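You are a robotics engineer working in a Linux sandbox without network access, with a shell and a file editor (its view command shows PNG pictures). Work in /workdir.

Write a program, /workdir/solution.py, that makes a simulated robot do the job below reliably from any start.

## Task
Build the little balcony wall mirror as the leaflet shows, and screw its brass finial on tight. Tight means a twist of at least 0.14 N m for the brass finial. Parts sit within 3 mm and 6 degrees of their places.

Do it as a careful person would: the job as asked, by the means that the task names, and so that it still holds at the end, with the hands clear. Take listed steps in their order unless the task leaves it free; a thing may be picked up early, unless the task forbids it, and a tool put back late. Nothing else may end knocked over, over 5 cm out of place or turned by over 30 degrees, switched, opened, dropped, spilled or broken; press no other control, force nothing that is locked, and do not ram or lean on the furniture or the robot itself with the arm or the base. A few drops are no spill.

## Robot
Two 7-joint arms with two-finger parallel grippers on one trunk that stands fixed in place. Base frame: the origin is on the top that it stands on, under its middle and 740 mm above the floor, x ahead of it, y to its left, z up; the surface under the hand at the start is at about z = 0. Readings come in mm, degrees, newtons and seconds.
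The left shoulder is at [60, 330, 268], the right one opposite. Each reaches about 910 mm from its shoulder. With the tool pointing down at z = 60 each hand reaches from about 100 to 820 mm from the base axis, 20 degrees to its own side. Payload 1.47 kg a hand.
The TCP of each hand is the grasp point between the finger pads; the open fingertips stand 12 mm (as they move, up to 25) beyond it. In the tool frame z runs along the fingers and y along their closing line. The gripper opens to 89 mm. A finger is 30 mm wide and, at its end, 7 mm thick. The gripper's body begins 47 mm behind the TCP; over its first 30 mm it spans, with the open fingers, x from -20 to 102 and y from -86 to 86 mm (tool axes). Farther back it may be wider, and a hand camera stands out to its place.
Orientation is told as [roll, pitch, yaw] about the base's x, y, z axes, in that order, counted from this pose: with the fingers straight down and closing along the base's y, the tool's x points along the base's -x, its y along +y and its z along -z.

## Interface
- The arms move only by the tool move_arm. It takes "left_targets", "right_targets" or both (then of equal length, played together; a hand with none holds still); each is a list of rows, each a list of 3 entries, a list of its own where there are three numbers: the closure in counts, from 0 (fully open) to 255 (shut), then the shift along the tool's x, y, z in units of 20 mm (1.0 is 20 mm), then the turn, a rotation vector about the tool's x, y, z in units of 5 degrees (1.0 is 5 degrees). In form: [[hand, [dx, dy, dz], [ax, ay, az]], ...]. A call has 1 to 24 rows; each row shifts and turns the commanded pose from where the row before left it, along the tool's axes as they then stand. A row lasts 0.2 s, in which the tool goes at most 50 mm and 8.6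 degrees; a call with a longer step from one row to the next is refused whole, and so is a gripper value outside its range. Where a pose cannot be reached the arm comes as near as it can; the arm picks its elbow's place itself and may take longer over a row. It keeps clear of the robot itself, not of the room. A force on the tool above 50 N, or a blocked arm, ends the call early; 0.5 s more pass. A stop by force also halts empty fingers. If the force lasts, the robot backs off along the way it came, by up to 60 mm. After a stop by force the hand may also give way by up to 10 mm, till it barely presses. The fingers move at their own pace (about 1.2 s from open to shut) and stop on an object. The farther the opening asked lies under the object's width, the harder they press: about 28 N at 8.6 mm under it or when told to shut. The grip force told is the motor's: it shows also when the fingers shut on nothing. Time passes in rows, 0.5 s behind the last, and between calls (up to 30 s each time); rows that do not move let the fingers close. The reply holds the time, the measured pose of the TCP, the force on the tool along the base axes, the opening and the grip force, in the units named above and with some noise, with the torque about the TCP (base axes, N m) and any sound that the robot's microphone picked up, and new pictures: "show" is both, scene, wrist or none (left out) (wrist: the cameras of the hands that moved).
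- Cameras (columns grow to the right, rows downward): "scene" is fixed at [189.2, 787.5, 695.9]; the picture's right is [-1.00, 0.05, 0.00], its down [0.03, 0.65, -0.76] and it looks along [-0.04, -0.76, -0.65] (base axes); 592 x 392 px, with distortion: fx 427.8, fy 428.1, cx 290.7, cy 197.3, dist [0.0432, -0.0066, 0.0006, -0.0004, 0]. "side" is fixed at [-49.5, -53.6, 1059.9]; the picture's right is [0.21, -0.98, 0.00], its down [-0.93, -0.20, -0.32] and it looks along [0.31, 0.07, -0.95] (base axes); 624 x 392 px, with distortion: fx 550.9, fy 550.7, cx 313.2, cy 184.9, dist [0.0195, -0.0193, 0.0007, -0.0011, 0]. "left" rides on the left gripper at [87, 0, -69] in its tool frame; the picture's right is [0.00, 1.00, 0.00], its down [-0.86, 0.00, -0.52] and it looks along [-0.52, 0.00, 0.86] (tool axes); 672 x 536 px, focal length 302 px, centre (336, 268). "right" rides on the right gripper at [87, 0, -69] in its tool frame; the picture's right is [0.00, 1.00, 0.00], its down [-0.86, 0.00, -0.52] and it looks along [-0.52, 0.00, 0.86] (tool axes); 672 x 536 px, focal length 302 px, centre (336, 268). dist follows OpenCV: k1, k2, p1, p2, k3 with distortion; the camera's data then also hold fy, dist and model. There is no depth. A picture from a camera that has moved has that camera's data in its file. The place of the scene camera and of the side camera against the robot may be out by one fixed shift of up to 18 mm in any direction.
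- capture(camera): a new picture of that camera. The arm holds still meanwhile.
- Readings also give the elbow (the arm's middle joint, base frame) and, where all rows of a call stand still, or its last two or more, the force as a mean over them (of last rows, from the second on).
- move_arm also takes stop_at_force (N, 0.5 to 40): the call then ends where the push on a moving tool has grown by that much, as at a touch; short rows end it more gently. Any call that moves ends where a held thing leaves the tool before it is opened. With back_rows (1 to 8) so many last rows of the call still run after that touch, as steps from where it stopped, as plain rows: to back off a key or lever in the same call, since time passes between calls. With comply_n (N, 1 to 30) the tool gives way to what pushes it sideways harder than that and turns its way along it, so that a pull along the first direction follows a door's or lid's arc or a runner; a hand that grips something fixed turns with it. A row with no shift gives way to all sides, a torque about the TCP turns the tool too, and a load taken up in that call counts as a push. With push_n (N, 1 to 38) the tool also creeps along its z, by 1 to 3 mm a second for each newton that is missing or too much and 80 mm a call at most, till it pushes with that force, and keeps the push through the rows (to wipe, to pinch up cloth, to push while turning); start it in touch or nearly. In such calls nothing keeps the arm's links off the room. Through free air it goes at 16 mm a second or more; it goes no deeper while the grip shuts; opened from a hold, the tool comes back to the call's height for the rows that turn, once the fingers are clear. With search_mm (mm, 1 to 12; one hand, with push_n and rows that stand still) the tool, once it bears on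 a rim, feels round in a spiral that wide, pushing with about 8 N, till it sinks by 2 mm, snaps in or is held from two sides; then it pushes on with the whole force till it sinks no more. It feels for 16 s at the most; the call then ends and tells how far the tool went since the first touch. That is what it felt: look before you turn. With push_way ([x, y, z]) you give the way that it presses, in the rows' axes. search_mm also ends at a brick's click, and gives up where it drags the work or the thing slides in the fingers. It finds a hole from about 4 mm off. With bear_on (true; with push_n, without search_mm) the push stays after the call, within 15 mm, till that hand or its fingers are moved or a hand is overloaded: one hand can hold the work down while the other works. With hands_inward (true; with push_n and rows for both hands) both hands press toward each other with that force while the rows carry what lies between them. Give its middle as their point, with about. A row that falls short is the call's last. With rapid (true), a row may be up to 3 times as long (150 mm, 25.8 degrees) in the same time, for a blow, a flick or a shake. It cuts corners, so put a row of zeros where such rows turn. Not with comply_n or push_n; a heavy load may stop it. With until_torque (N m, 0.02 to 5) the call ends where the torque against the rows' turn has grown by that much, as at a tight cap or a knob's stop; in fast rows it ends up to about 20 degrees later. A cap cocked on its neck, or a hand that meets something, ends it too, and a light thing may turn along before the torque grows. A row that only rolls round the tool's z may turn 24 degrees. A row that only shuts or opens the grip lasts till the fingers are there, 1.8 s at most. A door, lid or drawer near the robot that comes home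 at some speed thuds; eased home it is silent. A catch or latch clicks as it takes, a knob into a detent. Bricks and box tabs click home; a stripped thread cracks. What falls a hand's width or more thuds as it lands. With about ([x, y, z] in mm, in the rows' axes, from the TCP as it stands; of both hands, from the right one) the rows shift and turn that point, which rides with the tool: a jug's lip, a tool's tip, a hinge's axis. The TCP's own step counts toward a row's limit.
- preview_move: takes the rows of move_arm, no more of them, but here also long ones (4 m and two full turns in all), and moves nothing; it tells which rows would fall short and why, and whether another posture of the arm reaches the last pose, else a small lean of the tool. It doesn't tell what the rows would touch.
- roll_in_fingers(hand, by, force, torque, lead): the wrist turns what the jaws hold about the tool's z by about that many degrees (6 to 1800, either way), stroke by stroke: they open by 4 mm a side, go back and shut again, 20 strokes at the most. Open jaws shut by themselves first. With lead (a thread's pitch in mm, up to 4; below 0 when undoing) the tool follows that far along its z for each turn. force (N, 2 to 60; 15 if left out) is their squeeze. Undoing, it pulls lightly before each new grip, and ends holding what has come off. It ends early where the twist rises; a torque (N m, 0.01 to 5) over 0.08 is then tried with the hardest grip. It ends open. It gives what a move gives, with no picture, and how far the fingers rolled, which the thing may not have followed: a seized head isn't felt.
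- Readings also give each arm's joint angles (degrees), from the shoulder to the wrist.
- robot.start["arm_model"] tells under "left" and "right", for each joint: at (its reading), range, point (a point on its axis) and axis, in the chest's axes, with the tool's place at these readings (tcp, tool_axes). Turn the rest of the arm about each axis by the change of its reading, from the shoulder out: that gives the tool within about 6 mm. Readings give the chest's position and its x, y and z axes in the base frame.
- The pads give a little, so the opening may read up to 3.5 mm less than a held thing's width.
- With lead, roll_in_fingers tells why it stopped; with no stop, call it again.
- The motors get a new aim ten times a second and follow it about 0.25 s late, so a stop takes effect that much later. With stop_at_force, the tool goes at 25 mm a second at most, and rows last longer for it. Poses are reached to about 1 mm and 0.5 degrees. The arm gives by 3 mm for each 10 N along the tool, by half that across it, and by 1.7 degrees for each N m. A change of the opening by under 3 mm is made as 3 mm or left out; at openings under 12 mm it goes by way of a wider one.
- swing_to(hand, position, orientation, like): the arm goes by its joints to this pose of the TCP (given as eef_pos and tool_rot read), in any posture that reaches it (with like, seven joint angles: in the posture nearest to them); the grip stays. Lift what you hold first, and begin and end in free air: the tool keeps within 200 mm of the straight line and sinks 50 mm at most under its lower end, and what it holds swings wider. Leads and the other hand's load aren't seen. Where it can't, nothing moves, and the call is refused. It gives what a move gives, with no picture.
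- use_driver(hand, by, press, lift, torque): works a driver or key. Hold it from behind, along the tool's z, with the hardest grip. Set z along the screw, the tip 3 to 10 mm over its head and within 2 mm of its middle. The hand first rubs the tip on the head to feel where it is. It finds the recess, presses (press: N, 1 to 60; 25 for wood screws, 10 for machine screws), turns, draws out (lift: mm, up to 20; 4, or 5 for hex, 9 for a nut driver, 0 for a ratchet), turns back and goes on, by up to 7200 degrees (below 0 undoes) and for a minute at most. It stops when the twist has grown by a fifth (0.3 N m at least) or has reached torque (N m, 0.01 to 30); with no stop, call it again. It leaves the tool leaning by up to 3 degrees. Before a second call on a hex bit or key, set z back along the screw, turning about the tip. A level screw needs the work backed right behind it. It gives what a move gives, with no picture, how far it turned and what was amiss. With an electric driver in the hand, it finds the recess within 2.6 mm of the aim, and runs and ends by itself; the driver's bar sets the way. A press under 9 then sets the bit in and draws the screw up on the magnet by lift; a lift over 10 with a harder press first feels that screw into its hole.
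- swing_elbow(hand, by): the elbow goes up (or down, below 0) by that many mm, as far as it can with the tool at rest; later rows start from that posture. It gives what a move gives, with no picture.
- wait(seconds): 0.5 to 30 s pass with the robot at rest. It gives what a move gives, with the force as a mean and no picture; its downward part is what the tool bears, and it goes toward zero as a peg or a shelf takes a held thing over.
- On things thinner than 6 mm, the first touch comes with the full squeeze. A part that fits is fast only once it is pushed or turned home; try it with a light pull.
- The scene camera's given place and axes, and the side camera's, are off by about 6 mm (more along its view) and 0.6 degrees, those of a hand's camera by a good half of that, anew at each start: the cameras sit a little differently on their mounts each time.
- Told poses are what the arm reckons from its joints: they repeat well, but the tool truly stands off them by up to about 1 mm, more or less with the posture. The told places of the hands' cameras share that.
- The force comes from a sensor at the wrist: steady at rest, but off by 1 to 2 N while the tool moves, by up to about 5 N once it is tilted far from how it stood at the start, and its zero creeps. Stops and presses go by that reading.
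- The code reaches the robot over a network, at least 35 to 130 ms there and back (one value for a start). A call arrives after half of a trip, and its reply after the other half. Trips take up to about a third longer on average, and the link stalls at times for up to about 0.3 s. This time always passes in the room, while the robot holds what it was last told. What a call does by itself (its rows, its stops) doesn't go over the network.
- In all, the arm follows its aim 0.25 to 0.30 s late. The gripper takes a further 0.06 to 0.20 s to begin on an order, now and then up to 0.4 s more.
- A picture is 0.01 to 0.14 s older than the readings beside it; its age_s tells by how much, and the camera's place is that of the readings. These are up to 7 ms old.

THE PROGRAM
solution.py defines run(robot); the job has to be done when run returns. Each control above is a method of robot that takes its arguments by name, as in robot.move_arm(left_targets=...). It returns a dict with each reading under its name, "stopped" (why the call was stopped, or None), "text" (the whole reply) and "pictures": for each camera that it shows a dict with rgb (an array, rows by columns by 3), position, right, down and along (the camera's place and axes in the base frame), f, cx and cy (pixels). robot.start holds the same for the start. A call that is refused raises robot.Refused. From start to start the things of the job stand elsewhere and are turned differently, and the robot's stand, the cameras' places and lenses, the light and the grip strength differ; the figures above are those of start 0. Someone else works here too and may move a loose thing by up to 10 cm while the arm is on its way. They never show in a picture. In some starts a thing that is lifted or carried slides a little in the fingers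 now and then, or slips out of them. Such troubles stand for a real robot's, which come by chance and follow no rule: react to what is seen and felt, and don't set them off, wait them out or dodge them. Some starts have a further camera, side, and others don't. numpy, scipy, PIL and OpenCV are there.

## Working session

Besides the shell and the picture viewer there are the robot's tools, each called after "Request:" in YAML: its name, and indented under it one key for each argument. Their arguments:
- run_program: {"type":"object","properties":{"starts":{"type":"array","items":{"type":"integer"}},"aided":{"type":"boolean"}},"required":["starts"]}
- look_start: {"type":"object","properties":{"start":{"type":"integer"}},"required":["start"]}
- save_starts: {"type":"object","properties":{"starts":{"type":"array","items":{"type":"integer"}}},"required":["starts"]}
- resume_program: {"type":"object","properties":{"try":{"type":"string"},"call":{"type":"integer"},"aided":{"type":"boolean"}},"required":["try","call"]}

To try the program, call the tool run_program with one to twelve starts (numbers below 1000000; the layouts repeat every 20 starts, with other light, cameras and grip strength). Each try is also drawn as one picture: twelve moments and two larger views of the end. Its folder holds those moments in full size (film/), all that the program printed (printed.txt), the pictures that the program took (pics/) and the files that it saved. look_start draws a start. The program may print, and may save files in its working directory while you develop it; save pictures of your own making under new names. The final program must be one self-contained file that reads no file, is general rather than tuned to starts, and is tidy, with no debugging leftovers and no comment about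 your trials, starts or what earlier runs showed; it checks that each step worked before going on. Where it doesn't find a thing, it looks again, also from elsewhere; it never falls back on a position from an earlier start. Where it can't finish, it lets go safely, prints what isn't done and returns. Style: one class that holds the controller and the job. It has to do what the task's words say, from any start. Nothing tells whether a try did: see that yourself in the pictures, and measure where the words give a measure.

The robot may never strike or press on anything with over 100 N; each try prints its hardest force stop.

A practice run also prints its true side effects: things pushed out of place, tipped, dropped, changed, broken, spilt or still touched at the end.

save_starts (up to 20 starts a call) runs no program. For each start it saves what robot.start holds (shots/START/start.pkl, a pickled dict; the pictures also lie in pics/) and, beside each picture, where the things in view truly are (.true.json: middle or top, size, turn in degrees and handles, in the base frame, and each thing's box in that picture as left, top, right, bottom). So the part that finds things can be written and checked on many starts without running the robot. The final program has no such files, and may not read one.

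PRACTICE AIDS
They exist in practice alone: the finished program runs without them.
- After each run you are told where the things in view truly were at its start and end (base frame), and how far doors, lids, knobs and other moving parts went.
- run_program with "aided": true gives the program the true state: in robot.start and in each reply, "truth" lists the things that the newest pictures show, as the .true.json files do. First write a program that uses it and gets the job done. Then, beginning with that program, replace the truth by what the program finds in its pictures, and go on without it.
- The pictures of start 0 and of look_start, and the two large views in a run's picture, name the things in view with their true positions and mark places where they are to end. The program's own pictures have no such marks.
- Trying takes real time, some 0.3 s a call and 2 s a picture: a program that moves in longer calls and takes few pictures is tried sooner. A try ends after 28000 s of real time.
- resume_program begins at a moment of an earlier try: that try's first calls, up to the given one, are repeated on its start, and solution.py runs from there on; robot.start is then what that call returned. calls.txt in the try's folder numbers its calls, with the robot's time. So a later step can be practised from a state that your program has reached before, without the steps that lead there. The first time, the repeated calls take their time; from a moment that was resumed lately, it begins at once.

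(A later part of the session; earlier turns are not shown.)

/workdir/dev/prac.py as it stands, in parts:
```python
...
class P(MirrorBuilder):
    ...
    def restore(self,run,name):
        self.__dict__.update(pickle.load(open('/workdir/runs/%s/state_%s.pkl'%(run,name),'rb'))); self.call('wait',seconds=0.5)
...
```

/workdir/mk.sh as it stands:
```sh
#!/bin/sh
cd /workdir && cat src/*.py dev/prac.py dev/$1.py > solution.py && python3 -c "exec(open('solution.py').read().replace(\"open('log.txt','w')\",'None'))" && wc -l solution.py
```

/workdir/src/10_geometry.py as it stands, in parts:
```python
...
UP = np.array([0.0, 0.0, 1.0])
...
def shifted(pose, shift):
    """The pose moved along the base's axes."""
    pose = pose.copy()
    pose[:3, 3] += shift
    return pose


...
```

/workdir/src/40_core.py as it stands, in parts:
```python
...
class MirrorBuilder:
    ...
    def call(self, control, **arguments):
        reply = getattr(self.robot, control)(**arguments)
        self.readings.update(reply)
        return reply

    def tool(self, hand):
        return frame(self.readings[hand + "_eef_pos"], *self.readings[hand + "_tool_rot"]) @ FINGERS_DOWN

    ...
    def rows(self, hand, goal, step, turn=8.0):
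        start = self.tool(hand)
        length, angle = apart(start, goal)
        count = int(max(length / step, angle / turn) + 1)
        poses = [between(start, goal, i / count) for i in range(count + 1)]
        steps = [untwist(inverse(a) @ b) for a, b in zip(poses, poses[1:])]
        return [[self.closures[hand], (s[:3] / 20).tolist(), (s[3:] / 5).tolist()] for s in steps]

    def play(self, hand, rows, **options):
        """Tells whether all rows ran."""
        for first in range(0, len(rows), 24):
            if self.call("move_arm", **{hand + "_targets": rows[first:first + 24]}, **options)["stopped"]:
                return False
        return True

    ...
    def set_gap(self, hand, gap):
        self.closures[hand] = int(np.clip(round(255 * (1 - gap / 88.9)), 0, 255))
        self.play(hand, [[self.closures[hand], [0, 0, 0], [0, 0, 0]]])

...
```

```bash
cd /workdir; cat src/20_shapes.py
```

```text
# ---------------------------------------------------------------- shapes

BLUE, PINK, RED, YELLOW, BRASS, WHITE = range(6)


def solid(x, y, z, rounding=0.0):
    """A box by its three spans (a lone number is a span about 0), its upright corners rounded."""
    spans = np.array([(-s, s) if np.isscalar(s) else sorted(s) for s in (x, y, z)], float)
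    return Record(low=spans[:, 0], high=spans[:, 1], rounding=rounding)


def rod(radius, z, x=0.0, y=0.0):
    return solid((x - radius, x + radius), (y - radius, y + radius), z, radius)


def edge(start, end, normal, colour, hollow=False, spacing=3.0):
    """Samples of a sharp edge, as rows of point, direction, face normal, colour and kind.

    Seen from outside, the face lies to the left of the edge. Beyond a hollow edge it is darker.
    """
    start, end = np.array(start, float), np.array(end, float)
    length = norm(end - start)
    count = max(2, round(length / spacing))
    return [np.r_[start + (end - start) * (i + 0.5) / count, (end - start) / length, normal, colour, hollow]
            for i in range(count)]


def rectangle(x, y, z, colour, inset=1.0, spacing=3.0):
    """The four edges of a level face, short of its corners."""
    (x0, x1), (y0, y1) = x, y
    sides = [((x0 + inset, y0), (x1 - inset, y0)), ((x1, y0 + inset), (x1, y1 - inset)),
             ((x1 - inset, y1), (x0 + inset, y1)), ((x0, y1 - inset), (x0, y0 + inset))]
    return [row for a, b in sides for row in edge((*a, z), (*b, z), UP, colour, spacing=spacing)]


def circle(radius, z, colour, face, x=0.0, y=0.0, count=16):
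    """A round edge of a "top" or "bottom" face, of a "hole", or of the wall "above" or "below" it."""
    rows = []
    for angle in np.linspace(0, 2 * np.pi, count, endpoint=False):
        out = np.array([np.cos(angle), np.sin(angle), 0])
        normal, way = {"top": (UP, 1), "hole": (UP, -1), "bottom": (-UP, -1),
                       "above": (out, 1), "below": (out, -1)}[face]
        rows.append(np.r_[(x, y, z) + radius * out, way * np.cross(UP, out), normal, colour, face == "hole"])
    return rows


def flank(profile, colour, spacing=2.0):
    """Samples of a turned surface, as rows of radius, height, radial and axial normal and colour."""
    rows = []
    for a, b in zip(np.array(profile, float), np.array(profile[1:], float)):
        length = norm(b - a)
        count = max(1, round(length / spacing))
        rows += [np.r_[a + (b - a) * (i + 0.5) / count, (b - a)[::-1] * (1, -1) / length, colour]
                 for i in range(count)]
    return rows


def surface(solids, spacing):
    """Points all over the solids."""
    clouds = []
    for box in solids:
        grids = [np.linspace(a, b, int((b - a) / spacing) + 2) for a, b in zip(box.low, box.high)]
        points = np.stack(np.meshgrid(*grids), -1).reshape(-1, 3)
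        points = points[((points == box.low) | (points == box.high)).any(1)]
        core = np.clip(points[:, :2], box.low[:2] + box.rounding, box.high[:2] - box.rounding)
        out = points[:, :2] - core
        points[:, :2] = core + out * np.minimum(1, box.rounding / (norm(out, axis=1, keepdims=True) + 1e-9))
        clouds.append(points)
    return np.vstack(clouds)


def turned(profile):
    angles = np.linspace(0, 2 * np.pi, 16, endpoint=False)
    return np.array([(r * np.cos(a), r * np.sin(a), z) for r, z in profile for a in angles])


def shape(colour, solids, edges, flanks=(), hull=None, period=360):
    """Solids block sight and motion, the hull spans what shows the colour, the look repeats by the period.

    Riders are other shapes, each with its pose on this one.
    """
    hull = surface(solids, 400.0) if hull is None else hull
    return Record(colour=colour, solids=solids, edges=np.array(edges), flanks=np.array(flanks).reshape(-1, 5),
                  hull=hull, middle=(hull.min(0) + hull.max(0)) / 2, points=surface(solids, 10.0), period=period,
                  riders=[])


def sill_shape():
    """The origin is on the table under the stud; the wall stands on the side of +y."""
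    rows = rectangle((-85, 85), (-58, 36), 18, BLUE, inset=5, spacing=4.5)
    rows += rectangle((-72, 72), (26.2, 34), 118, BLUE, spacing=6)
    rows += edge((-12, 25, 118), (-12, -9, 118), UP, BLUE) + edge((12, -9, 118), (12, 25, 118), UP, BLUE)
    rows += edge((-11, -9.9, 118), (11, -9.9, 118), UP, BLUE)
    for s in (-1, 1):
        low, high = (22, 114)[::s]
        rows += edge((s * 72, 26.2, low), (s * 72, 26.2, high), (0, -1, 0), BLUE, spacing=6)
        rows += edge((s * 72, 34, low), (s * 72, 34, high), (s, 0, 0), BLUE, spacing=6)
        rows += edge((-s * 60, -40 + s * 3.35, 18), (s * 60, -40 + s * 3.35, 18), UP, BLUE, True)
        rows += edge((s * 78.4, -40 + s * 2, 18), (s * 78.4, -40 - s * 2, 18), UP, BLUE, True)
        rows += circle(3.8, 18, BLUE, "hole", s * 46, -18, 12)
        for x in (-66, 66):
            front, back = (19, -35)[::s]
            rows += edge((x + s * 3.3, front, 18), (x + s * 3.3, back, 18), UP, BLUE, True)
            rows += edge((x - s * 2, -16 + s * 36.3, 18), (x + s * 2, -16 + s * 36.3, 18), UP, BLUE, True)
    body = [solid(85, (-58, 36), (0, 18), 4), solid(72, (26.2, 34), (18, 118)), solid(12, (-9.9, 26.2), (108, 118))]
    return shape(BLUE, body + [rod(3, (118, 176))], rows, flank([(3, 142), (3, 174)], BRASS), surface(body, 400.0))


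def railing_shape(half, notches, depth, period):
    """The origin is under the middle; the notches are open at the top, or at the bottom."""
    ends = np.sort(np.r_[-half, half, np.add(notches, 4.7), np.add(notches, -4.7)]).reshape(-1, 2)
    tops, feet = (ends, [(-half, half)]) if depth[1] > 19 else ([(-half, half)], ends)
    rows = []
    for span in tops:
        rows += rectangle(span, (-3, 3), 38, PINK, inset=0.8, spacing=2)
    for s in (-1, 1):
        for a, b in feet:
            a, b = (b - 1, a + 1)[::s]
            rows += edge((a, s * 3, 0), (b, s * 3, 0), (0, s, 0), PINK)
        for a, b in tops:
            a, b = (a + 1, b - 1)[::s]
            rows += edge((a, s * 3, 38), (b, s * 3, 38), (0, s, 0), PINK)
        rows += edge((s * half, -2 * s, 0), (s * half, 2 * s, 0), (s, 0, 0), PINK, spacing=0.6)
        rows += edge((s * half, -2 * s, 38), (s * half, 2 * s, 38), UP, PINK, spacing=0.8)
        for side in (-1, 1):
            low, high = (1, 37)[::s * side]
            rows += edge((s * half, side * 3, low), (s * half, side * 3, high), (s, 0, 0), PINK)
            rows += edge((s * half, side * 3, high), (s * half, side * 3, low), (0, side, 0), PINK)
            low, high = (depth[0] + 2, depth[1] - 2)[::s * side]
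            for x in np.subtract(notches, s * 3.4):
                rows += edge((x, side * 3, high), (x, side * 3, low), (0, side, 0), PINK, spacing=1.5)
    posts = np.sort(np.r_[-half, half, np.add(notches, 3.4), np.add(notches, -3.4)]).reshape(-1, 2)
    solids = [solid(span, 3, depth) for span in posts] + [solid(half, 3, (19, 38 - max(depth, key=lambda z: abs(z - 19))))]
    return shape(PINK, solids, rows, period=period)


def pillar_shape():
    """The origin is at the end of the lower tenon."""
    flanks = flank([(8.5, 10), (8.5, 18)], YELLOW, 1.0) + flank([(8.5, 100), (8.5, 108)], YELLOW, 1.0)
    flanks += flank([(6.8, 34), (6.8, 84)], YELLOW, 4.0)
    rows = circle(8.5, 9, YELLOW, "above", count=24) + circle(8.5, 109, YELLOW, "top", count=24)
    rows += circle(8.5, 109, YELLOW, "below") + circle(8.5, 9, YELLOW, "bottom")
    for z in (51, 67):
        rows += circle(7.0, z - 1.1, YELLOW, "below") + circle(7.0, z + 1.1, YELLOW, "above")
    solids = [rod(3.5, (0, 118)), rod(6.7, (9, 109)), rod(8.5, (9, 19)), rod(8.5, (99, 109))]
    return shape(YELLOW, solids, rows, flanks, turned([(8, 9), (8, 109)]), period=0)


def canopy_shape():
    """The origin is under the stud's hole; the pillars' holes lie on the side of -y."""
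    rows = rectangle((-80, 80), (-50, 36), 10, RED, inset=5) + rectangle((-27, 27), (-27, 27), 22, YELLOW, spacing=2)
    rows += circle(3.35, 22, YELLOW, "hole")
    for s in (-1, 1):
        rows += [np.r_[row[:10], 0] for row in circle(4.4, 10, RED, "hole", s * 46, -18)]
    plate = solid(80, (-50, 36), (0, 10), 4)
    return shape(RED, [plate, solid(27, 27, (10, 22))], rows, hull=surface([plate], 400.0))


def dome_shape():
    """The origin is under the hole."""
    angles = np.radians(np.arange(3, 76, 3))
    profile = list(zip(25.1 * np.cos(angles), 8.8 + 19.9 * np.sin(angles)))
    rows = circle(3.35, 27.2, WHITE, "hole") + circle(25.1, 11, WHITE, "above", count=48)
    rows += circle(25.2, 10.5, WHITE, "top", count=48)
    solids = [rod(24.5, (4, 10.5)), rod(18, (0, 22)), rod(8, (0, 26))]
    return shape(WHITE, solids, rows, flank(profile, WHITE, 0.5), turned(profile + [(18, 0)]), period=0)


def finial_shape():
    """The origin is under the hole."""
    profile = [(10.1, 0.6), (10.1, 13.2), (4.3, 17.5), (7, 21.5), (1, 32)]
    flanks = flank(profile[:2], BRASS, 0.8) + flank([(6.7, 22), (1.5, 31.1)], BRASS, 0.8)
    rows = circle(10.1, 0.1, BRASS, "above", count=32) + circle(10.1, 0.1, BRASS, "bottom", count=32)
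    rows += circle(10.1, 13.6, BRASS, "top", count=32) + circle(7, 21.5, BRASS, "bottom", count=24)
    solids = [rod(10.1, (0, 13.6)), rod(4.3, (13, 26)), rod(1, (26, 32))]
    return shape(BRASS, solids, rows, flanks, turned(profile), period=0)


def tray_shape(x, y, pegs=()):
    rims = [solid(x, (s * (y - 5), s * y), (0, 13)) for s in (-1, 1)]
    rims += [solid((s * (x - 5), s * x), y, (0, 13)) for s in (-1, 1)]
    rows = rectangle((-x, x), (-y, y), 13, WHITE, inset=14, spacing=6)
    return shape(WHITE, [solid(x, y, (0, 5))] + rims + [rod(2.5, (0, 12), *peg) for peg in pegs], rows, period=180)


def leaflet_shape():
    """The origin is in the middle of the lower edge, with z out of the printed face."""
    corners = [(-210, 190, 0), (-210, 0, 0), (210, 0, 0), (210, 190, 0)]
    rows = [row for a, b in zip(corners, corners[1:]) for row in edge(a, b, UP, WHITE, spacing=6)]
    return shape(WHITE, [solid(210, (0, 313), (-100, 0))], rows, hull=surface([solid(210, (0, 313), 1)], 400.0))


SHAPES = {
    "leaflet": leaflet_shape(),
    "railing tray": tray_shape(105, 90),
    "canopy tray": tray_shape(105, 100, [(55, -62), (-55, 62)]),
    "sill": sill_shape(),
    "canopy": canopy_shape(),
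    "long railing": railing_shape(78, [-66, 66], (0, 19), 180),
    "short railing": railing_shape(36, [-24], (19, 38), 360),
    "pillar": pillar_shape(),
    "dome": dome_shape(),
    "finial": finial_shape(),
}
TRAYS = ("railing tray", "canopy tray")
RAILINGS = ("long railing", "short railing")
PAIRS = ("short railing", "pillar")

# Kinds that may be taken for each other are sorted out together; earlier families mask the later ones.
FAMILIES = [("leaflet",), ("sill",), TRAYS, ("canopy",), RAILINGS, ("pillar",), ("dome",), ("finial",)]

# The ways in which a thing can rest on a floor at z = 0.
POSTURES = {kind: [frame()] for kind in SHAPES}
POSTURES["leaflet"] = [frame(roll=58)]
POSTURES["pillar"] = [frame((0, 0, 2)), frame((0, 0, 8.5), pitch=90)]
POSTURES["finial"] += [frame((0, 0, 10.1), pitch=90)]
POSTURES["long railing"] += [frame((0, 0, 3), roll=90)]
POSTURES["short railing"] += [frame((0, 0, 3), roll=90), frame((0, 0, 3), roll=-90)]


def with_riders(model, riders):
    hull = np.vstack([model.hull] + [carry(seat, rider.hull) for seat, rider in riders])
    return Record(**{**vars(model), "riders": riders, "hull": hull})


@functools.lru_cache(maxsize=None)
def likenesses(kind):
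    """The turns about its own z after which a thing looks the same."""
    return [frame(yaw=angle) for angle in range(0, 360, SHAPES[kind].period or 15)]


def fingertip(gap):
    """How far the fingertips stand beyond the TCP."""
    return np.sqrt(55.0 ** 2 - (gap / 2 - 8.9) ** 2) - 30.0


def gripper_solids(gap):
    """Fingers, links and the front of the body, then the rest of the hand, in the tool's frame."""
    tip, half = fingertip(gap), gap / 2
    solids = [solid(20.5, 49.5, (-78, -47), 10)]
    for s in (-1, 1):
        solids += [solid(15, (s * half, s * (half + 7)), (tip - 39, tip)),
                   solid(12, (s * (half + 7), s * (half + 13.5)), (tip - 39, tip - 9)),
                   solid(14, (s * (half + 2), s * (half + 18)), (-48, tip - 39)),
                   solid(8, (s * (half + 18), s * (54 + 0.38 * gap)), (-50 - 0.42 * gap, tip - 49))]
    rest = [solid(26, 50, (-120, -78), 12), solid(38, 48, (-165, -120), 25), rod(43, (-290, -165)),
            solid((-55, -25), 16, (-123, -80)), solid((72, 111), 15, (-100, -61)), solid((30, 75), 6, (-128, -90))]
    return solids, rest


def distance(points, box):
    """From each point to the solid; below 0 inside it."""
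    out = np.maximum(box.low - points, points - box.high)
    flat = out[:, :2] + box.rounding
    side = norm(np.maximum(flat, 0), axis=1) + np.minimum(flat.max(1), 0) - box.rounding
    both = np.stack([side, out[:, 2]], 1)
    return norm(np.maximum(both, 0), axis=1) + np.minimum(both.max(1), 0)


def hidden(eye, points, solids, margin):
    """Which points the solids, grown by the margin, hide from the eye."""
    rays = eye - points
    rays[np.abs(rays) < 1e-9] = 1e-9
    blocked = np.zeros(len(points), bool)
    for box in solids:
        grow = margin - np.array([0.3, 0.3, 0]) * box.rounding * (margin < 0)
        a, b = (box.low - grow - points) / rays, (box.high + grow - points) / rays
        enter, leave = np.minimum(a, b).max(1), np.maximum(a, b).min(1)
        blocked |= (leave > np.maximum(enter, 0)) & (enter < 1)
    return blocked
```

```bash
cd /workdir; cat src/30_vision.py
```

```text
# ---------------------------------------------------------------- pictures

def ramp(value, low, high):
    return np.clip((value - low) / (high - low), 0, 1)


def hues(rgb):
    """Red over green, green over blue, and brightness, as logarithms."""
    logs = np.log(np.maximum(rgb, 0) + 6)
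    return logs[..., 0] - logs[..., 1], logs[..., 1] - logs[..., 2], logs[..., 1]


def colour_gains(rgb):
    """Gains that take the colour cast out of a picture which shows mostly the wooden top."""
    warm, deep, light = hues(cv2.blur(rgb, (5, 5))[:480:4, ::4].astype(float))
    wood = (light > 4.1) & (np.abs(warm - 0.3) < 0.25) & (np.abs(deep - 0.38) < 0.33)
    if wood.mean() < 0.1:
        return np.ones(3)
    wood &= warm + deep > np.median((warm + deep)[wood])
    return np.exp([0.17 - np.median(warm[wood]), 0, np.median(deep[wood]) - 0.25])


def likeness(rgb):
    """How much each pixel is like each of the colours, from 0 to 1, along a new last axis."""
    warm, deep, light = hues(rgb)
    return np.stack([
        ramp(-warm - deep, 0.25, 0.55),
        ramp(warm, 0.27, 0.47) * ramp(-deep, -0.05, 0.1),
        ramp(warm, 0.5, 0.75) * ramp(0.3 - np.abs(deep - 0.15), -0.1, 0.05),
        ramp(deep, 0.55, 0.85) * ramp(-warm, -0.75, -0.55),
        ramp(deep, 0.4, 0.62) * ramp(-warm, -0.9, -0.7),
        ramp(-np.abs(warm + deep), -0.29, -0.17) * ramp(light, 3.8, 4.2),
    ], -1)


def project(view, points):
    local = carry(inverse(view.camera), points)
    return local[:, :2] / np.maximum(local[:, 2:], 1.0) * view.focal + view.centre


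def ground(view, pixel, height):
    """The point at that height which the pixel shows."""
    ray = (pixel - view.centre) / view.focal @ view.camera[:3, :2].T + view.camera[:3, 2]
    return view.camera[:3, 3] + ray * (height - view.camera[2, 3]) / np.minimum(ray[..., 2:], -0.05)


def contour(model, eye):
    """The edge points that face the eye, their outward normals across the line of sight, colours, kinds."""
    points, along, normals = model.edges[:, 0:3], model.edges[:, 3:6], model.edges[:, 6:9]
    sight = eye - points
    sight /= norm(sight, axis=1, keepdims=True)
    across = np.cross(along, sight)
    facing = ((normals * sight).sum(1) > 0.1) & (norm(across, axis=1) > 0.2)
    rows = [np.c_[points, across, model.edges[:, 9:]][facing]]
    radius, height, radial, axial, colour = model.flanks.T
    cosine = (radius - axial * (eye[2] - height) / radial) / max(norm(eye[:2]), 1e-6)
    for side in (-1, 1):
        angle = np.arctan2(eye[1], eye[0]) + side * np.arccos(np.clip(cosine, -1, 1))
        out = np.c_[np.cos(angle), np.sin(angle)]
        rows.append(np.c_[out * radius[:, None], height, out * radial[:, None], axial, colour,
                          0 * colour][np.abs(cosine) < 1])
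    rows = np.vstack(rows)
    return rows[~hidden(eye, rows[:, :3], model.solids, -0.3)]


def in_sight(view, points, blockers, margin):
    free = np.ones(len(points), bool)
    for place, solids in blockers:
        back = inverse(place)
        free &= ~hidden(carry(back, view.camera[:3, 3]), carry(back, points), solids, margin)
    return free


def visible_contour(view, model, pose, blockers):
    """The contour in the base frame, without what lies outside the picture or behind the blockers."""
    members, parts = [(pose, model)] + [(pose @ seat, rider) for seat, rider in model.riders], []
    for place, member in members:
        rows = contour(member, carry(inverse(place), view.camera[:3, 3]))
        rows[:, :3], rows[:, 3:6] = carry(place, rows[:, :3]), rows[:, 3:6] @ place[:3, :3].T
        others = [(other, body.solids) for other, body in members if other is not place]
        parts.append(rows[in_sight(view, rows[:, :3], others, 0.3)])
    rows = np.vstack(parts)
    pixels = project(view, rows[:, :3])
    keep = ((pixels > 3) & (pixels < np.array(view.image.shape[1::-1]) - (4, 38))).all(1)
    keep &= in_sight(view, rows[:, :3], blockers, 1.0)
    return rows[keep], keep.mean() if len(keep) else 0.0


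def find_edges(view, pixels, normals, colours, hollow, reach):
    """Along each normal: the offset, in its lengths, of the likeliest edge, and how clear it is (0 to 1)."""
    width = int(np.clip(round(reach * 0.8), 5, 8))
    steps = np.arange(-2 * reach - width - 1, 2 * reach + width + 1.1) / 2
    lines = 0
    for aside in (-0.8, 0.8):
        spots = (pixels[:, None] + steps[None, :, None] * normals[:, None]
                 + aside * (normals[:, ::-1] * (-1, 1))[:, None]).astype(np.float32)
        lines = lines + cv2.remap(view.image, spots[..., 0], spots[..., 1], cv2.INTER_CUBIC,
                                  borderMode=cv2.BORDER_REPLICATE) / 2
    every = np.arange(len(pixels))
    inner = np.arange(width + 1, len(steps) - width - 1)
    slope = np.pad(norm(lines[:, 2:] - lines[:, :-2], axis=2), ((0, 0), (1, 1)))

    def sides(values):
        return (sum(values[:, inner - k] for k in range(2, width + 1)) / (width - 1),
                sum(values[:, inner + k] for k in range(2, width + 1)) / (width - 1))

    own, beyond = sides(likeness(lines)[every, :, colours.astype(int)])
    light, light_beyond = sides(lines.mean(2) + 15)
    sharp = ramp(slope[:, inner] / (light + light_beyond), 0.01, 0.06)
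    score = np.where(hollow[:, None] > 0, ramp(1 - light_beyond / light, 0.02, 0.3) * (0.3 + 0.7 * own),
                     np.maximum(own - beyond, 0.55 * own)) * sharp
    score *= (slope[:, inner] >= slope[:, inner - 1]) & (slope[:, inner] > slope[:, inner + 1])
    strength = slope[:, inner] / (slope[:, inner].max(1, keepdims=True) + 1e-6)
    best = (score * (0.1 + 0.9 * strength) * np.exp(-0.5 * (steps[inner] / (0.8 * reach)) ** 2)).argmax(1)
    before, peak, after = (slope[every, inner[best] + k] for k in (-1, 0, 1))
    fine = np.clip(0.25 * (before - after) / np.minimum(before - 2 * peak + after, -1e-6), -0.25, 0.25)
    return steps[inner[best]] + fine, score[every, best]


def fit(view, model, guess, pivot, spread, blockers=(), reaches=(8, 5, 3, 2, 2)):
    """Draws the model onto the picture's edges.

    The pose may differ from the guess by about the spread: three shifts and three turns, in the pivot's frame.
    Blur and glare swell or shrink a whole outline a little, which is fitted along.
    The result tells the pose, the share of its contour in sight, and the share of that which matches.
    """
    change, local, firmness = np.zeros(7), inverse(pivot) @ guess, 1 / np.square((*spread, 0.3))
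    to_camera = inverse(view.camera) @ pivot
    result = Record(pose=guess, seen=0.0, match=0.0, change=change)
    for reach in reaches:
        pose = pivot @ twist(change) @ local
        rows, seen = visible_contour(view, model, pose, blockers)
        if len(rows) < 12:
            return Record(pose=guess, seen=0.0, match=0.0, change=0 * change)
        pixels = project(view, rows[:, :3])
        normals = (rows[:, 3:6] @ view.camera[:3, :3])[:, :2]
        normals /= norm(normals, axis=1, keepdims=True)
        stride = np.maximum(1, view.focal / 1.7 / carry(inverse(view.camera), rows[:, :3])[:, 2])
        offsets, scores = find_edges(view, pixels, normals * stride[:, None], rows[:, 6], rows[:, 7], reach)
        planes = np.c_[normals, -(((pixels - view.centre) * normals).sum(1) + offsets * stride) / view.focal]
        fixed = carry(local @ inverse(pose), rows[:, :3])
        for _ in range(4):
            points = carry(twist(change), fixed)
            in_camera = carry(to_camera, points)
            scale = view.focal / in_camera[:, 2] / stride
            misses = (planes * in_camera).sum(1) * scale + change[6] / stride
            pushes = planes @ to_camera[:3, :3] * scale[:, None]
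            slopes = np.c_[pushes, np.radians(np.cross(points - change[:3], pushes)), 1 / stride]
            weights = ramp(scores, 0.1, 0.5) / (1 + (misses / (0.2 * reach)) ** 2) / (0.3 * reach) ** 2
            change = change - np.linalg.solve(slopes.T @ (slopes * weights[:, None]) + np.diag(firmness),
                                              slopes.T @ (weights * misses) + firmness * change)
        good = ramp(scores, 0.1, 0.3) * ramp(-np.abs(misses), -1.2, -0.6)
        pose = pivot @ twist(change) @ local
        spin = untwist(inverse(guess) @ pose)[5] if model.period == 0 else 0
        result = Record(pose=pose @ frame(yaw=-spin), seen=seen, match=good.mean(), change=change)
    return result


def silhouette(view, obstacles):
    """Which pixels the solids cover."""
    mask = np.zeros(view.image.shape[:2], np.uint8)
    for pose, solids in obstacles:
        for box in solids:
            points = carry(pose, surface([box], max(box.high - box.low) / 4))
            points = points[carry(inverse(view.camera), points)[:, 2] > 25]
            if len(points):
                cv2.fillConvexPoly(mask, cv2.convexHull(project(view, points).round().astype(np.int32)), 1)
    return cv2.dilate(mask, np.ones((5, 5))) > 0


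def evidence_of(view, kind, model, covered):
    """For each pixel, from -1 to 1, how much it speaks for the kind; 0 where that cannot be told."""
    colours = likeness(view.image)
    share = colours[..., [model.colour] + [rider.colour for _, rider in model.riders if rider.colour != WHITE]].max(2)
    if kind == "dome":
        light = hues(view.image)[2]
        share = share * ramp(light - cv2.GaussianBlur(light, (0, 0), 18), -0.2, 0.2)
    elif model.colour == WHITE:
        share = colours.max(2)
    elif kind in ("sill", "canopy"):
        width = int(70 * view.focal / max(view.camera[2, 3], 150)) | 1
        share = cv2.morphologyEx(cv2.medianBlur(np.float32(share), 5), cv2.MORPH_CLOSE, np.ones((width, width)))
    evidence = np.where(covered, 0, 2 * share - 1).astype(np.float32)
    evidence[-36:] = 0
    return evidence


def best_cover(view, model, rests, evidence, seed, slack):
    """Lays the model's outline over the evidence near the seed; gives the best contrast (up to 1) and pose."""
    outlines = []
    for rest in rests:
        middle = carry(rest, model.middle)
        corners = project(view, carry(shifted(rest, ground(view, seed, middle[2]) - middle), model.hull))
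        outlines.append(cv2.convexHull((corners - seed).astype(np.float32))[:, 0])
    span = min(max(np.abs(corners).max() for corners in outlines), 500)
    zoom = min(1.0, 36 / span)
    half, play = int(span * zoom) + 6, int(slack * span * zoom) + 2
    warp = np.c_[np.eye(2) * zoom, half + play - seed * zoom]
    patch = cv2.warpAffine(cv2.blur(evidence, (int(1 / zoom) | 1,) * 2), warp, (2 * (half + play) + 1,) * 2)
    best = (-1.0, None, None)
    for rest, corners in zip(rests, outlines):
        stencil = np.zeros((2 * half + 1,) * 2, np.uint8)
        cv2.fillConvexPoly(stencil, ((corners * zoom + half) * 16).round().astype(np.int32), 1, cv2.LINE_8, 4)
        ring = cv2.dilate(stencil, np.ones((7, 7))) - stencil
        weights = np.float32(stencil / max(stencil.sum(), 1) - ring / max(ring.sum(), 1)) / 2
        _, score, _, place = cv2.minMaxLoc(cv2.matchTemplate(patch, weights, cv2.TM_CCORR))
        if score > best[0]:
            best = (score, rest, seed + (np.array(place) - play) / zoom)
    score, rest, pixel = best
    middle = carry(rest, model.middle)
    return score, shifted(rest, ground(view, pixel, middle[2]) - middle), pixel


def sightings(view, kind, model, postures, covered, blockers):
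    """The places where the picture seems to show a thing of this kind, the likeliest first."""
    evidence = evidence_of(view, kind, model, covered)
    size = np.sort(np.ptp(model.hull, axis=0))[1:] * view.focal / max(view.camera[2, 3], 100)
    density = cv2.blur(np.maximum(evidence, 0), (int(size[0] * 0.6) | 1,) * 2)
    density *= in_workspace(ground(view, np.indices(density.shape[::-1]).T, carry(postures[0], model.middle)[2]))
    found = []
    for _ in range(8):
        _, peak, _, seed = cv2.minMaxLoc(density)
        if peak < 0.1:
            break
        cv2.circle(density, seed, int(size[0] * 0.7), 0, -1)
        seed = np.array(seed, float)
        for posture in postures:
            turns = [0] if model.period == 0 and tilt_of(posture) < 1 else range(0, 360, 10)
            score, pose, pixel = best_cover(view, model, [frame(yaw=a) @ posture for a in turns], evidence, seed, 0.8)
            for turns in (range(-15, 16, 3), range(-3, 4)) if score > 0.2 else ():
                score, pose, pixel = best_cover(view, model, [frame(yaw=a) @ pose for a in turns], evidence, pixel, 0.2)
            if score < 0.3 or not in_workspace(pose[:3, 3]):
                continue
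            taken = cv2.convexHull(project(view, carry(pose, model.hull)).astype(np.int32))
            cv2.fillConvexPoly(density, taken, 0)
            middle = frame(carry(pose, model.middle))
            for half_turn in (0, 180) if model.period == 360 and kind != "leaflet" else (0,):
                guess = middle @ frame(yaw=half_turn) @ inverse(middle) @ pose
                result = fit(view, model, guess, middle, (8, 8, 3, 1, 1, 5), blockers, (6, 4, 3, 2, 2))
                result.score = score
                found.append(result)
    return sorted(found, key=lambda result: -result.score - result.match)


def in_workspace(points):
    return (points[..., 0] > -40) & (points[..., 0] < 660) & (np.abs(points[..., 1]) < 680)


def detail(view, kind, pose):
    """How many pixels across the thing shows."""
    size = np.ptp(SHAPES[kind].hull, axis=0).prod() ** (1 / 3)
    return size * view.focal / norm(carry(pose, SHAPES[kind].middle) - view.camera[:3, 3])


def overlap(one, other):
    """Whether two resting things claim the same ground."""
    prints = []
    for thing in (one, other):
        corners = carry(thing.pose, SHAPES[thing.kind].hull)[:, :2]
        corners = corners[:, None] + 4 * np.array([(1, 0), (0, 1), (-1, 0), (0, -1)])
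        prints.append(cv2.convexHull(np.float32(corners).reshape(-1, 2)))
    return cv2.intersectConvexConvex(*prints)[0] > 0.25 * min(map(cv2.contourArea, prints))


def best_company(candidates, wanted):
    """The most trusted set of things that do not overlap and has no more of a kind than wanted."""
    options = []
    for kind, count in wanted.items():
        own = sorted((thing for thing in candidates if thing.kind == kind), key=lambda thing: -thing.trust)[:8]
        options.append([group for size in range(count + 1) for group in itertools.combinations(own, size)])
    companies = sorted((sum(groups, ()) for groups in itertools.product(*options)),
                       key=lambda company: -sum(thing.trust + 0.01 for thing in company))
    return next(company for company in companies
                if not any(overlap(*pair) for pair in itertools.combinations(company, 2)))
```

```bash
cd /workdir; cat > dev/run_x.py <<'E'
def run(robot):
    b=P(robot); b.restore('027_start7',7); h='right'
    def show(s):
        r=b.readings; print(s,r['time'],r[h+'_eef_pos'],r[h+'_tool_rot'],r[h+'_force'],r[h+'_finger_gap'],r['stopped'])
    show('start')
    b.set_gap(h,34); show('open')
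    b.play(h,b.rows(h,shifted(b.tool(h),UP*25),8.)); show('up'); print(b.readings['text'][:600])
    b.call('wait',seconds=1); show('wait')
E
./mk.sh run_x
```

```text
1601 solution.py
```

Request:
resume_program:
  try: "027_start7"
  call: 432

```text
start 7: the program ran to its end; ended at 729 s after 4 calls; force stops 0; side effects: none; picture: runs/028_start7/film.png
truly, at the start (base frame, mm): mirror wall sill middle [333.0, 62.0, 88.0], turned 73.0 degrees; short railing middle [304.0, 351.0, 24.0], turned -103.0 degrees; short railing middle [282.0, 257.0, 24.0], turned -103.0 degrees; long railing middle [352.0, 290.0, 24.0], turned -103.0 degrees; turned pillar middle [251.0, 355.0, 66.0], turned -103.0 degrees; turned pillar middle [232.0, 277.0, 66.0], turned -103.0 degrees; red canopy middle [353.0, -187.0, 16.0], turned -90.0 degrees; white dome middle [39.0, -141.0, 14.0], turned -75.0 degrees; brass finial middle [59.0, -231.0, 10.0], turned -71.0 degrees; balcony mirror leaflet middle [549.0, -224.0, 133.0], turned -93.0 degrees; canopy tray middle [314.0, -187.0, 7.0], turned -90.0 degrees; railing tray middle [298.0, 303.0, 8.0], turned -103.0 degrees
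truly, at the end (base frame, mm): mirror wall sill middle [333.0, 62.0, 88.0], turned 72.0 degrees; short railing middle [358.0, 123.0, 30.0], turned 162.0 degrees; short railing middle [317.0, -3.0, 30.0], turned 162.0 degrees; long railing middle [361.0, 53.0, 30.0], turned 72.0 degrees; turned pillar middle [326.0, 16.0, 68.0], turned 174.0 degrees; turned pillar middle [354.0, 103.0, 68.0], turned -111.0 degrees; red canopy middle [330.0, 63.0, 129.0], turned 72.0 degrees; white dome middle [323.0, 65.0, 154.0], turned 140.0 degrees; brass finial middle [323.0, 65.0, 183.0], turned -40.0 degrees; railing tray middle [298.0, 303.0, 8.0], turned -103.0 degrees; canopy tray middle [314.0, -187.0, 7.0], turned -90.0 degrees; balcony mirror leaflet middle [549.0, -224.0, 133.0], turned -93.0 degrees
start 724.3 [322.8, 63.5, 190.8] [-1.1, -0.8, 116.0] [-1.5, -3.3, 7.6] 19.6 None
open 725.9 [322.8, 63.4, 190.7] [-1.1, -0.8, 116.0] [0.3, 0.1, 0.0] 33.5 None
up 727.3 [322.4, 63.1, 211.3] [-1.1, -0.9, 116.0] [0.3, 0.0, -0.3] 33.5 None
time: 727.3
left_eef_pos: [400.3, 560.1, 480.3]
left_tool_rot: [-0.1, 0.0, 179.8]
left_force: [0.1, -0.2, -0.3]
left_torque: [0.03, 0.02, -0.01]
left_finger_gap: 59.5
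left_gripper_force: 0.0
left_joint angles: [-32.5, -5.8, -1.3, 81.0, -0.3, 104.7, -34.0]
left_elbow: [78.0, 343.1, 565.2]
right_eef_pos: [322.4, 63.1, 211.3]
right_tool_rot: [-1.1, -0.9, 116.0]
right_force: [0.3, 0.0, -0.3]
right_torque: [0.01, 0.04, 0.0]
right_finger_gap: 33.5
right_gripper_force: 0.1
right_joint angles: [31.4, 0.6, 24.9, 119.5, -0.1, 58.5, 120.4]
right_elbow: [92.1, -284.9, 560.9]
right joints allow a turn abou
wait 728.9 [322.3, 63.1, 211.1] [-1.1, -0.9, 116.0] [0.2, 0.0, -0.3] 33.5 None
```

```bash
cd /workdir; grep -h "out of reach" runs/0*/log.txt | sed 's/.*out of reach//' | cut -c1-200 | sort | uniq -c | sort -rn | head -20; grep -h "^   #[0-9]* t" runs/027*/log.txt | sed 's/.*gap [0-9.]* | //' | cut -c1-110 | sed 's/[0-9.]\+/N/g' | sort | uniq -c | sort -rn | head; grep -c REFUSED runs/027*/log.txt; cat dev/ed.py; grep -h "SEAT" runs/027*/log.txt
```

```text
      1 , approached as far as the arm can: row 2 (row 2: the arm would meet the other arm; short by 16.0 mm and 0.0 degrees)
      1 , approached as far as the arm can: row 1 (row 1: the arm would meet the other arm; short by 4.0 mm and 1.0 degrees)
      4 None | fingers rolled: N strokes: N
      2 the twist at the wrist rose to the torque asked for | fingers rolled: N strokes: N
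      2 None | left hand out of reach, approached as far as the arm can: row N (row N: the arm would meet the other ar
runs/027_start0/log.txt:1
runs/027_start16/log.txt:0
runs/027_start7/log.txt:0
runs/027_start9/log.txt:9
def sub(path,old,new):
    path='/workdir/src/'+[f for f in __import__('os').listdir('/workdir/src') if f.startswith(path)][0] if path[0].isdigit() else path
    s=open(path).read(); assert s.count(old)==1,(path,old,s.count(old)); open(path,'w').write(s.replace(old,new))
#69 SEAT short railing m0.95 s0.90 [-0.2, -0.0, 0.4, 0.2, -0.3, -0.3, 0.3]
#104 SEAT short railing m0.94 s0.90 [-0.2, -0.1, -0.3, 0.2, -0.4, 0.4, 0.3]
#138 SEAT long railing m0.99 s0.84 [-0.0, -0.3, -0.1, -0.4, 0.1, 0.1, 0.2]
#168 SEAT pillar m0.59 s0.93 [-0.4, -0.0, 0.5, 0.1, 0.6, 0.0, 0.3]
#197 SEAT pillar m0.74 s0.92 [-0.2, 0.2, 0.9, -0.6, 0.7, -0.0, 0.3]
#228 SEAT canopy m0.87 s0.81 [-0.1, -0.1, -0.3, 0.2, -0.3, -0.1, 0.2]
#264 SEAT dome m0.85 s0.86 [-0.1, 0.3, -0.6, -0.4, 1.2, -0.0, -0.0]
#371 SEAT finial m0.89 s0.95 [-0.3, 0.2, -0.8, -0.1, -0.4, 0.0, -0.3]
#79 SEAT short railing m0.98 s0.90 [-0.2, 0.1, 0.2, 0.1, -0.5, 0.1, 0.2]
#114 SEAT short railing m1.00 s0.90 [0.1, -0.0, 0.2, 0.1, 0.2, 0.1, 0.2]
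#162 SEAT long railing m0.99 s0.84 [0.0, 0.3, -0.2, -0.1, 0.2, 0.1, 0.2]
#194 SEAT pillar m0.73 s1.00 [-0.4, 0.3, 1.4, 0.9, 0.5, -0.0, 0.2]
#226 SEAT pillar m0.70 s0.92 [-0.3, -0.3, 0.2, -0.0, 0.6, -0.0, 0.1]
#258 SEAT canopy m0.78 s0.86 [1.1, -0.3, 0.1, 0.6, 1.8, -0.0, 0.2]
#292 SEAT dome m0.84 s0.86 [-0.3, -0.3, -0.3, 0.2, -0.1, 0.0, -0.1]
#66 SEAT short railing m1.00 s0.90 [-0.1, -0.1, -0.2, -0.1, 0.1, -0.3, 0.2]
#108 SEAT short railing m1.00 s0.90 [0.1, 0.2, -0.4, -0.2, -0.3, 0.1, 0.2]
#146 SEAT long railing m1.00 s0.83 [-0.0, 0.0, -0.5, -0.0, 0.0, 0.0, 0.2]
#178 SEAT pillar m0.71 s0.99 [-0.1, 0.4, 1.2, 1.0, -0.2, 0.0, 0.2]
#210 SEAT pillar m0.72 s0.92 [-0.5, 0.3, 0.7, 0.6, 0.6, -0.0, 0.3]
#254 SEAT canopy m0.89 s0.81 [-0.1, 0.1, -0.4, -0.4, 0.3, 0.0, 0.1]
#294 SEAT dome m0.82 s0.86 [0.0, 0.3, 0.0, 0.1, 0.2, 0.0, -0.1]
```

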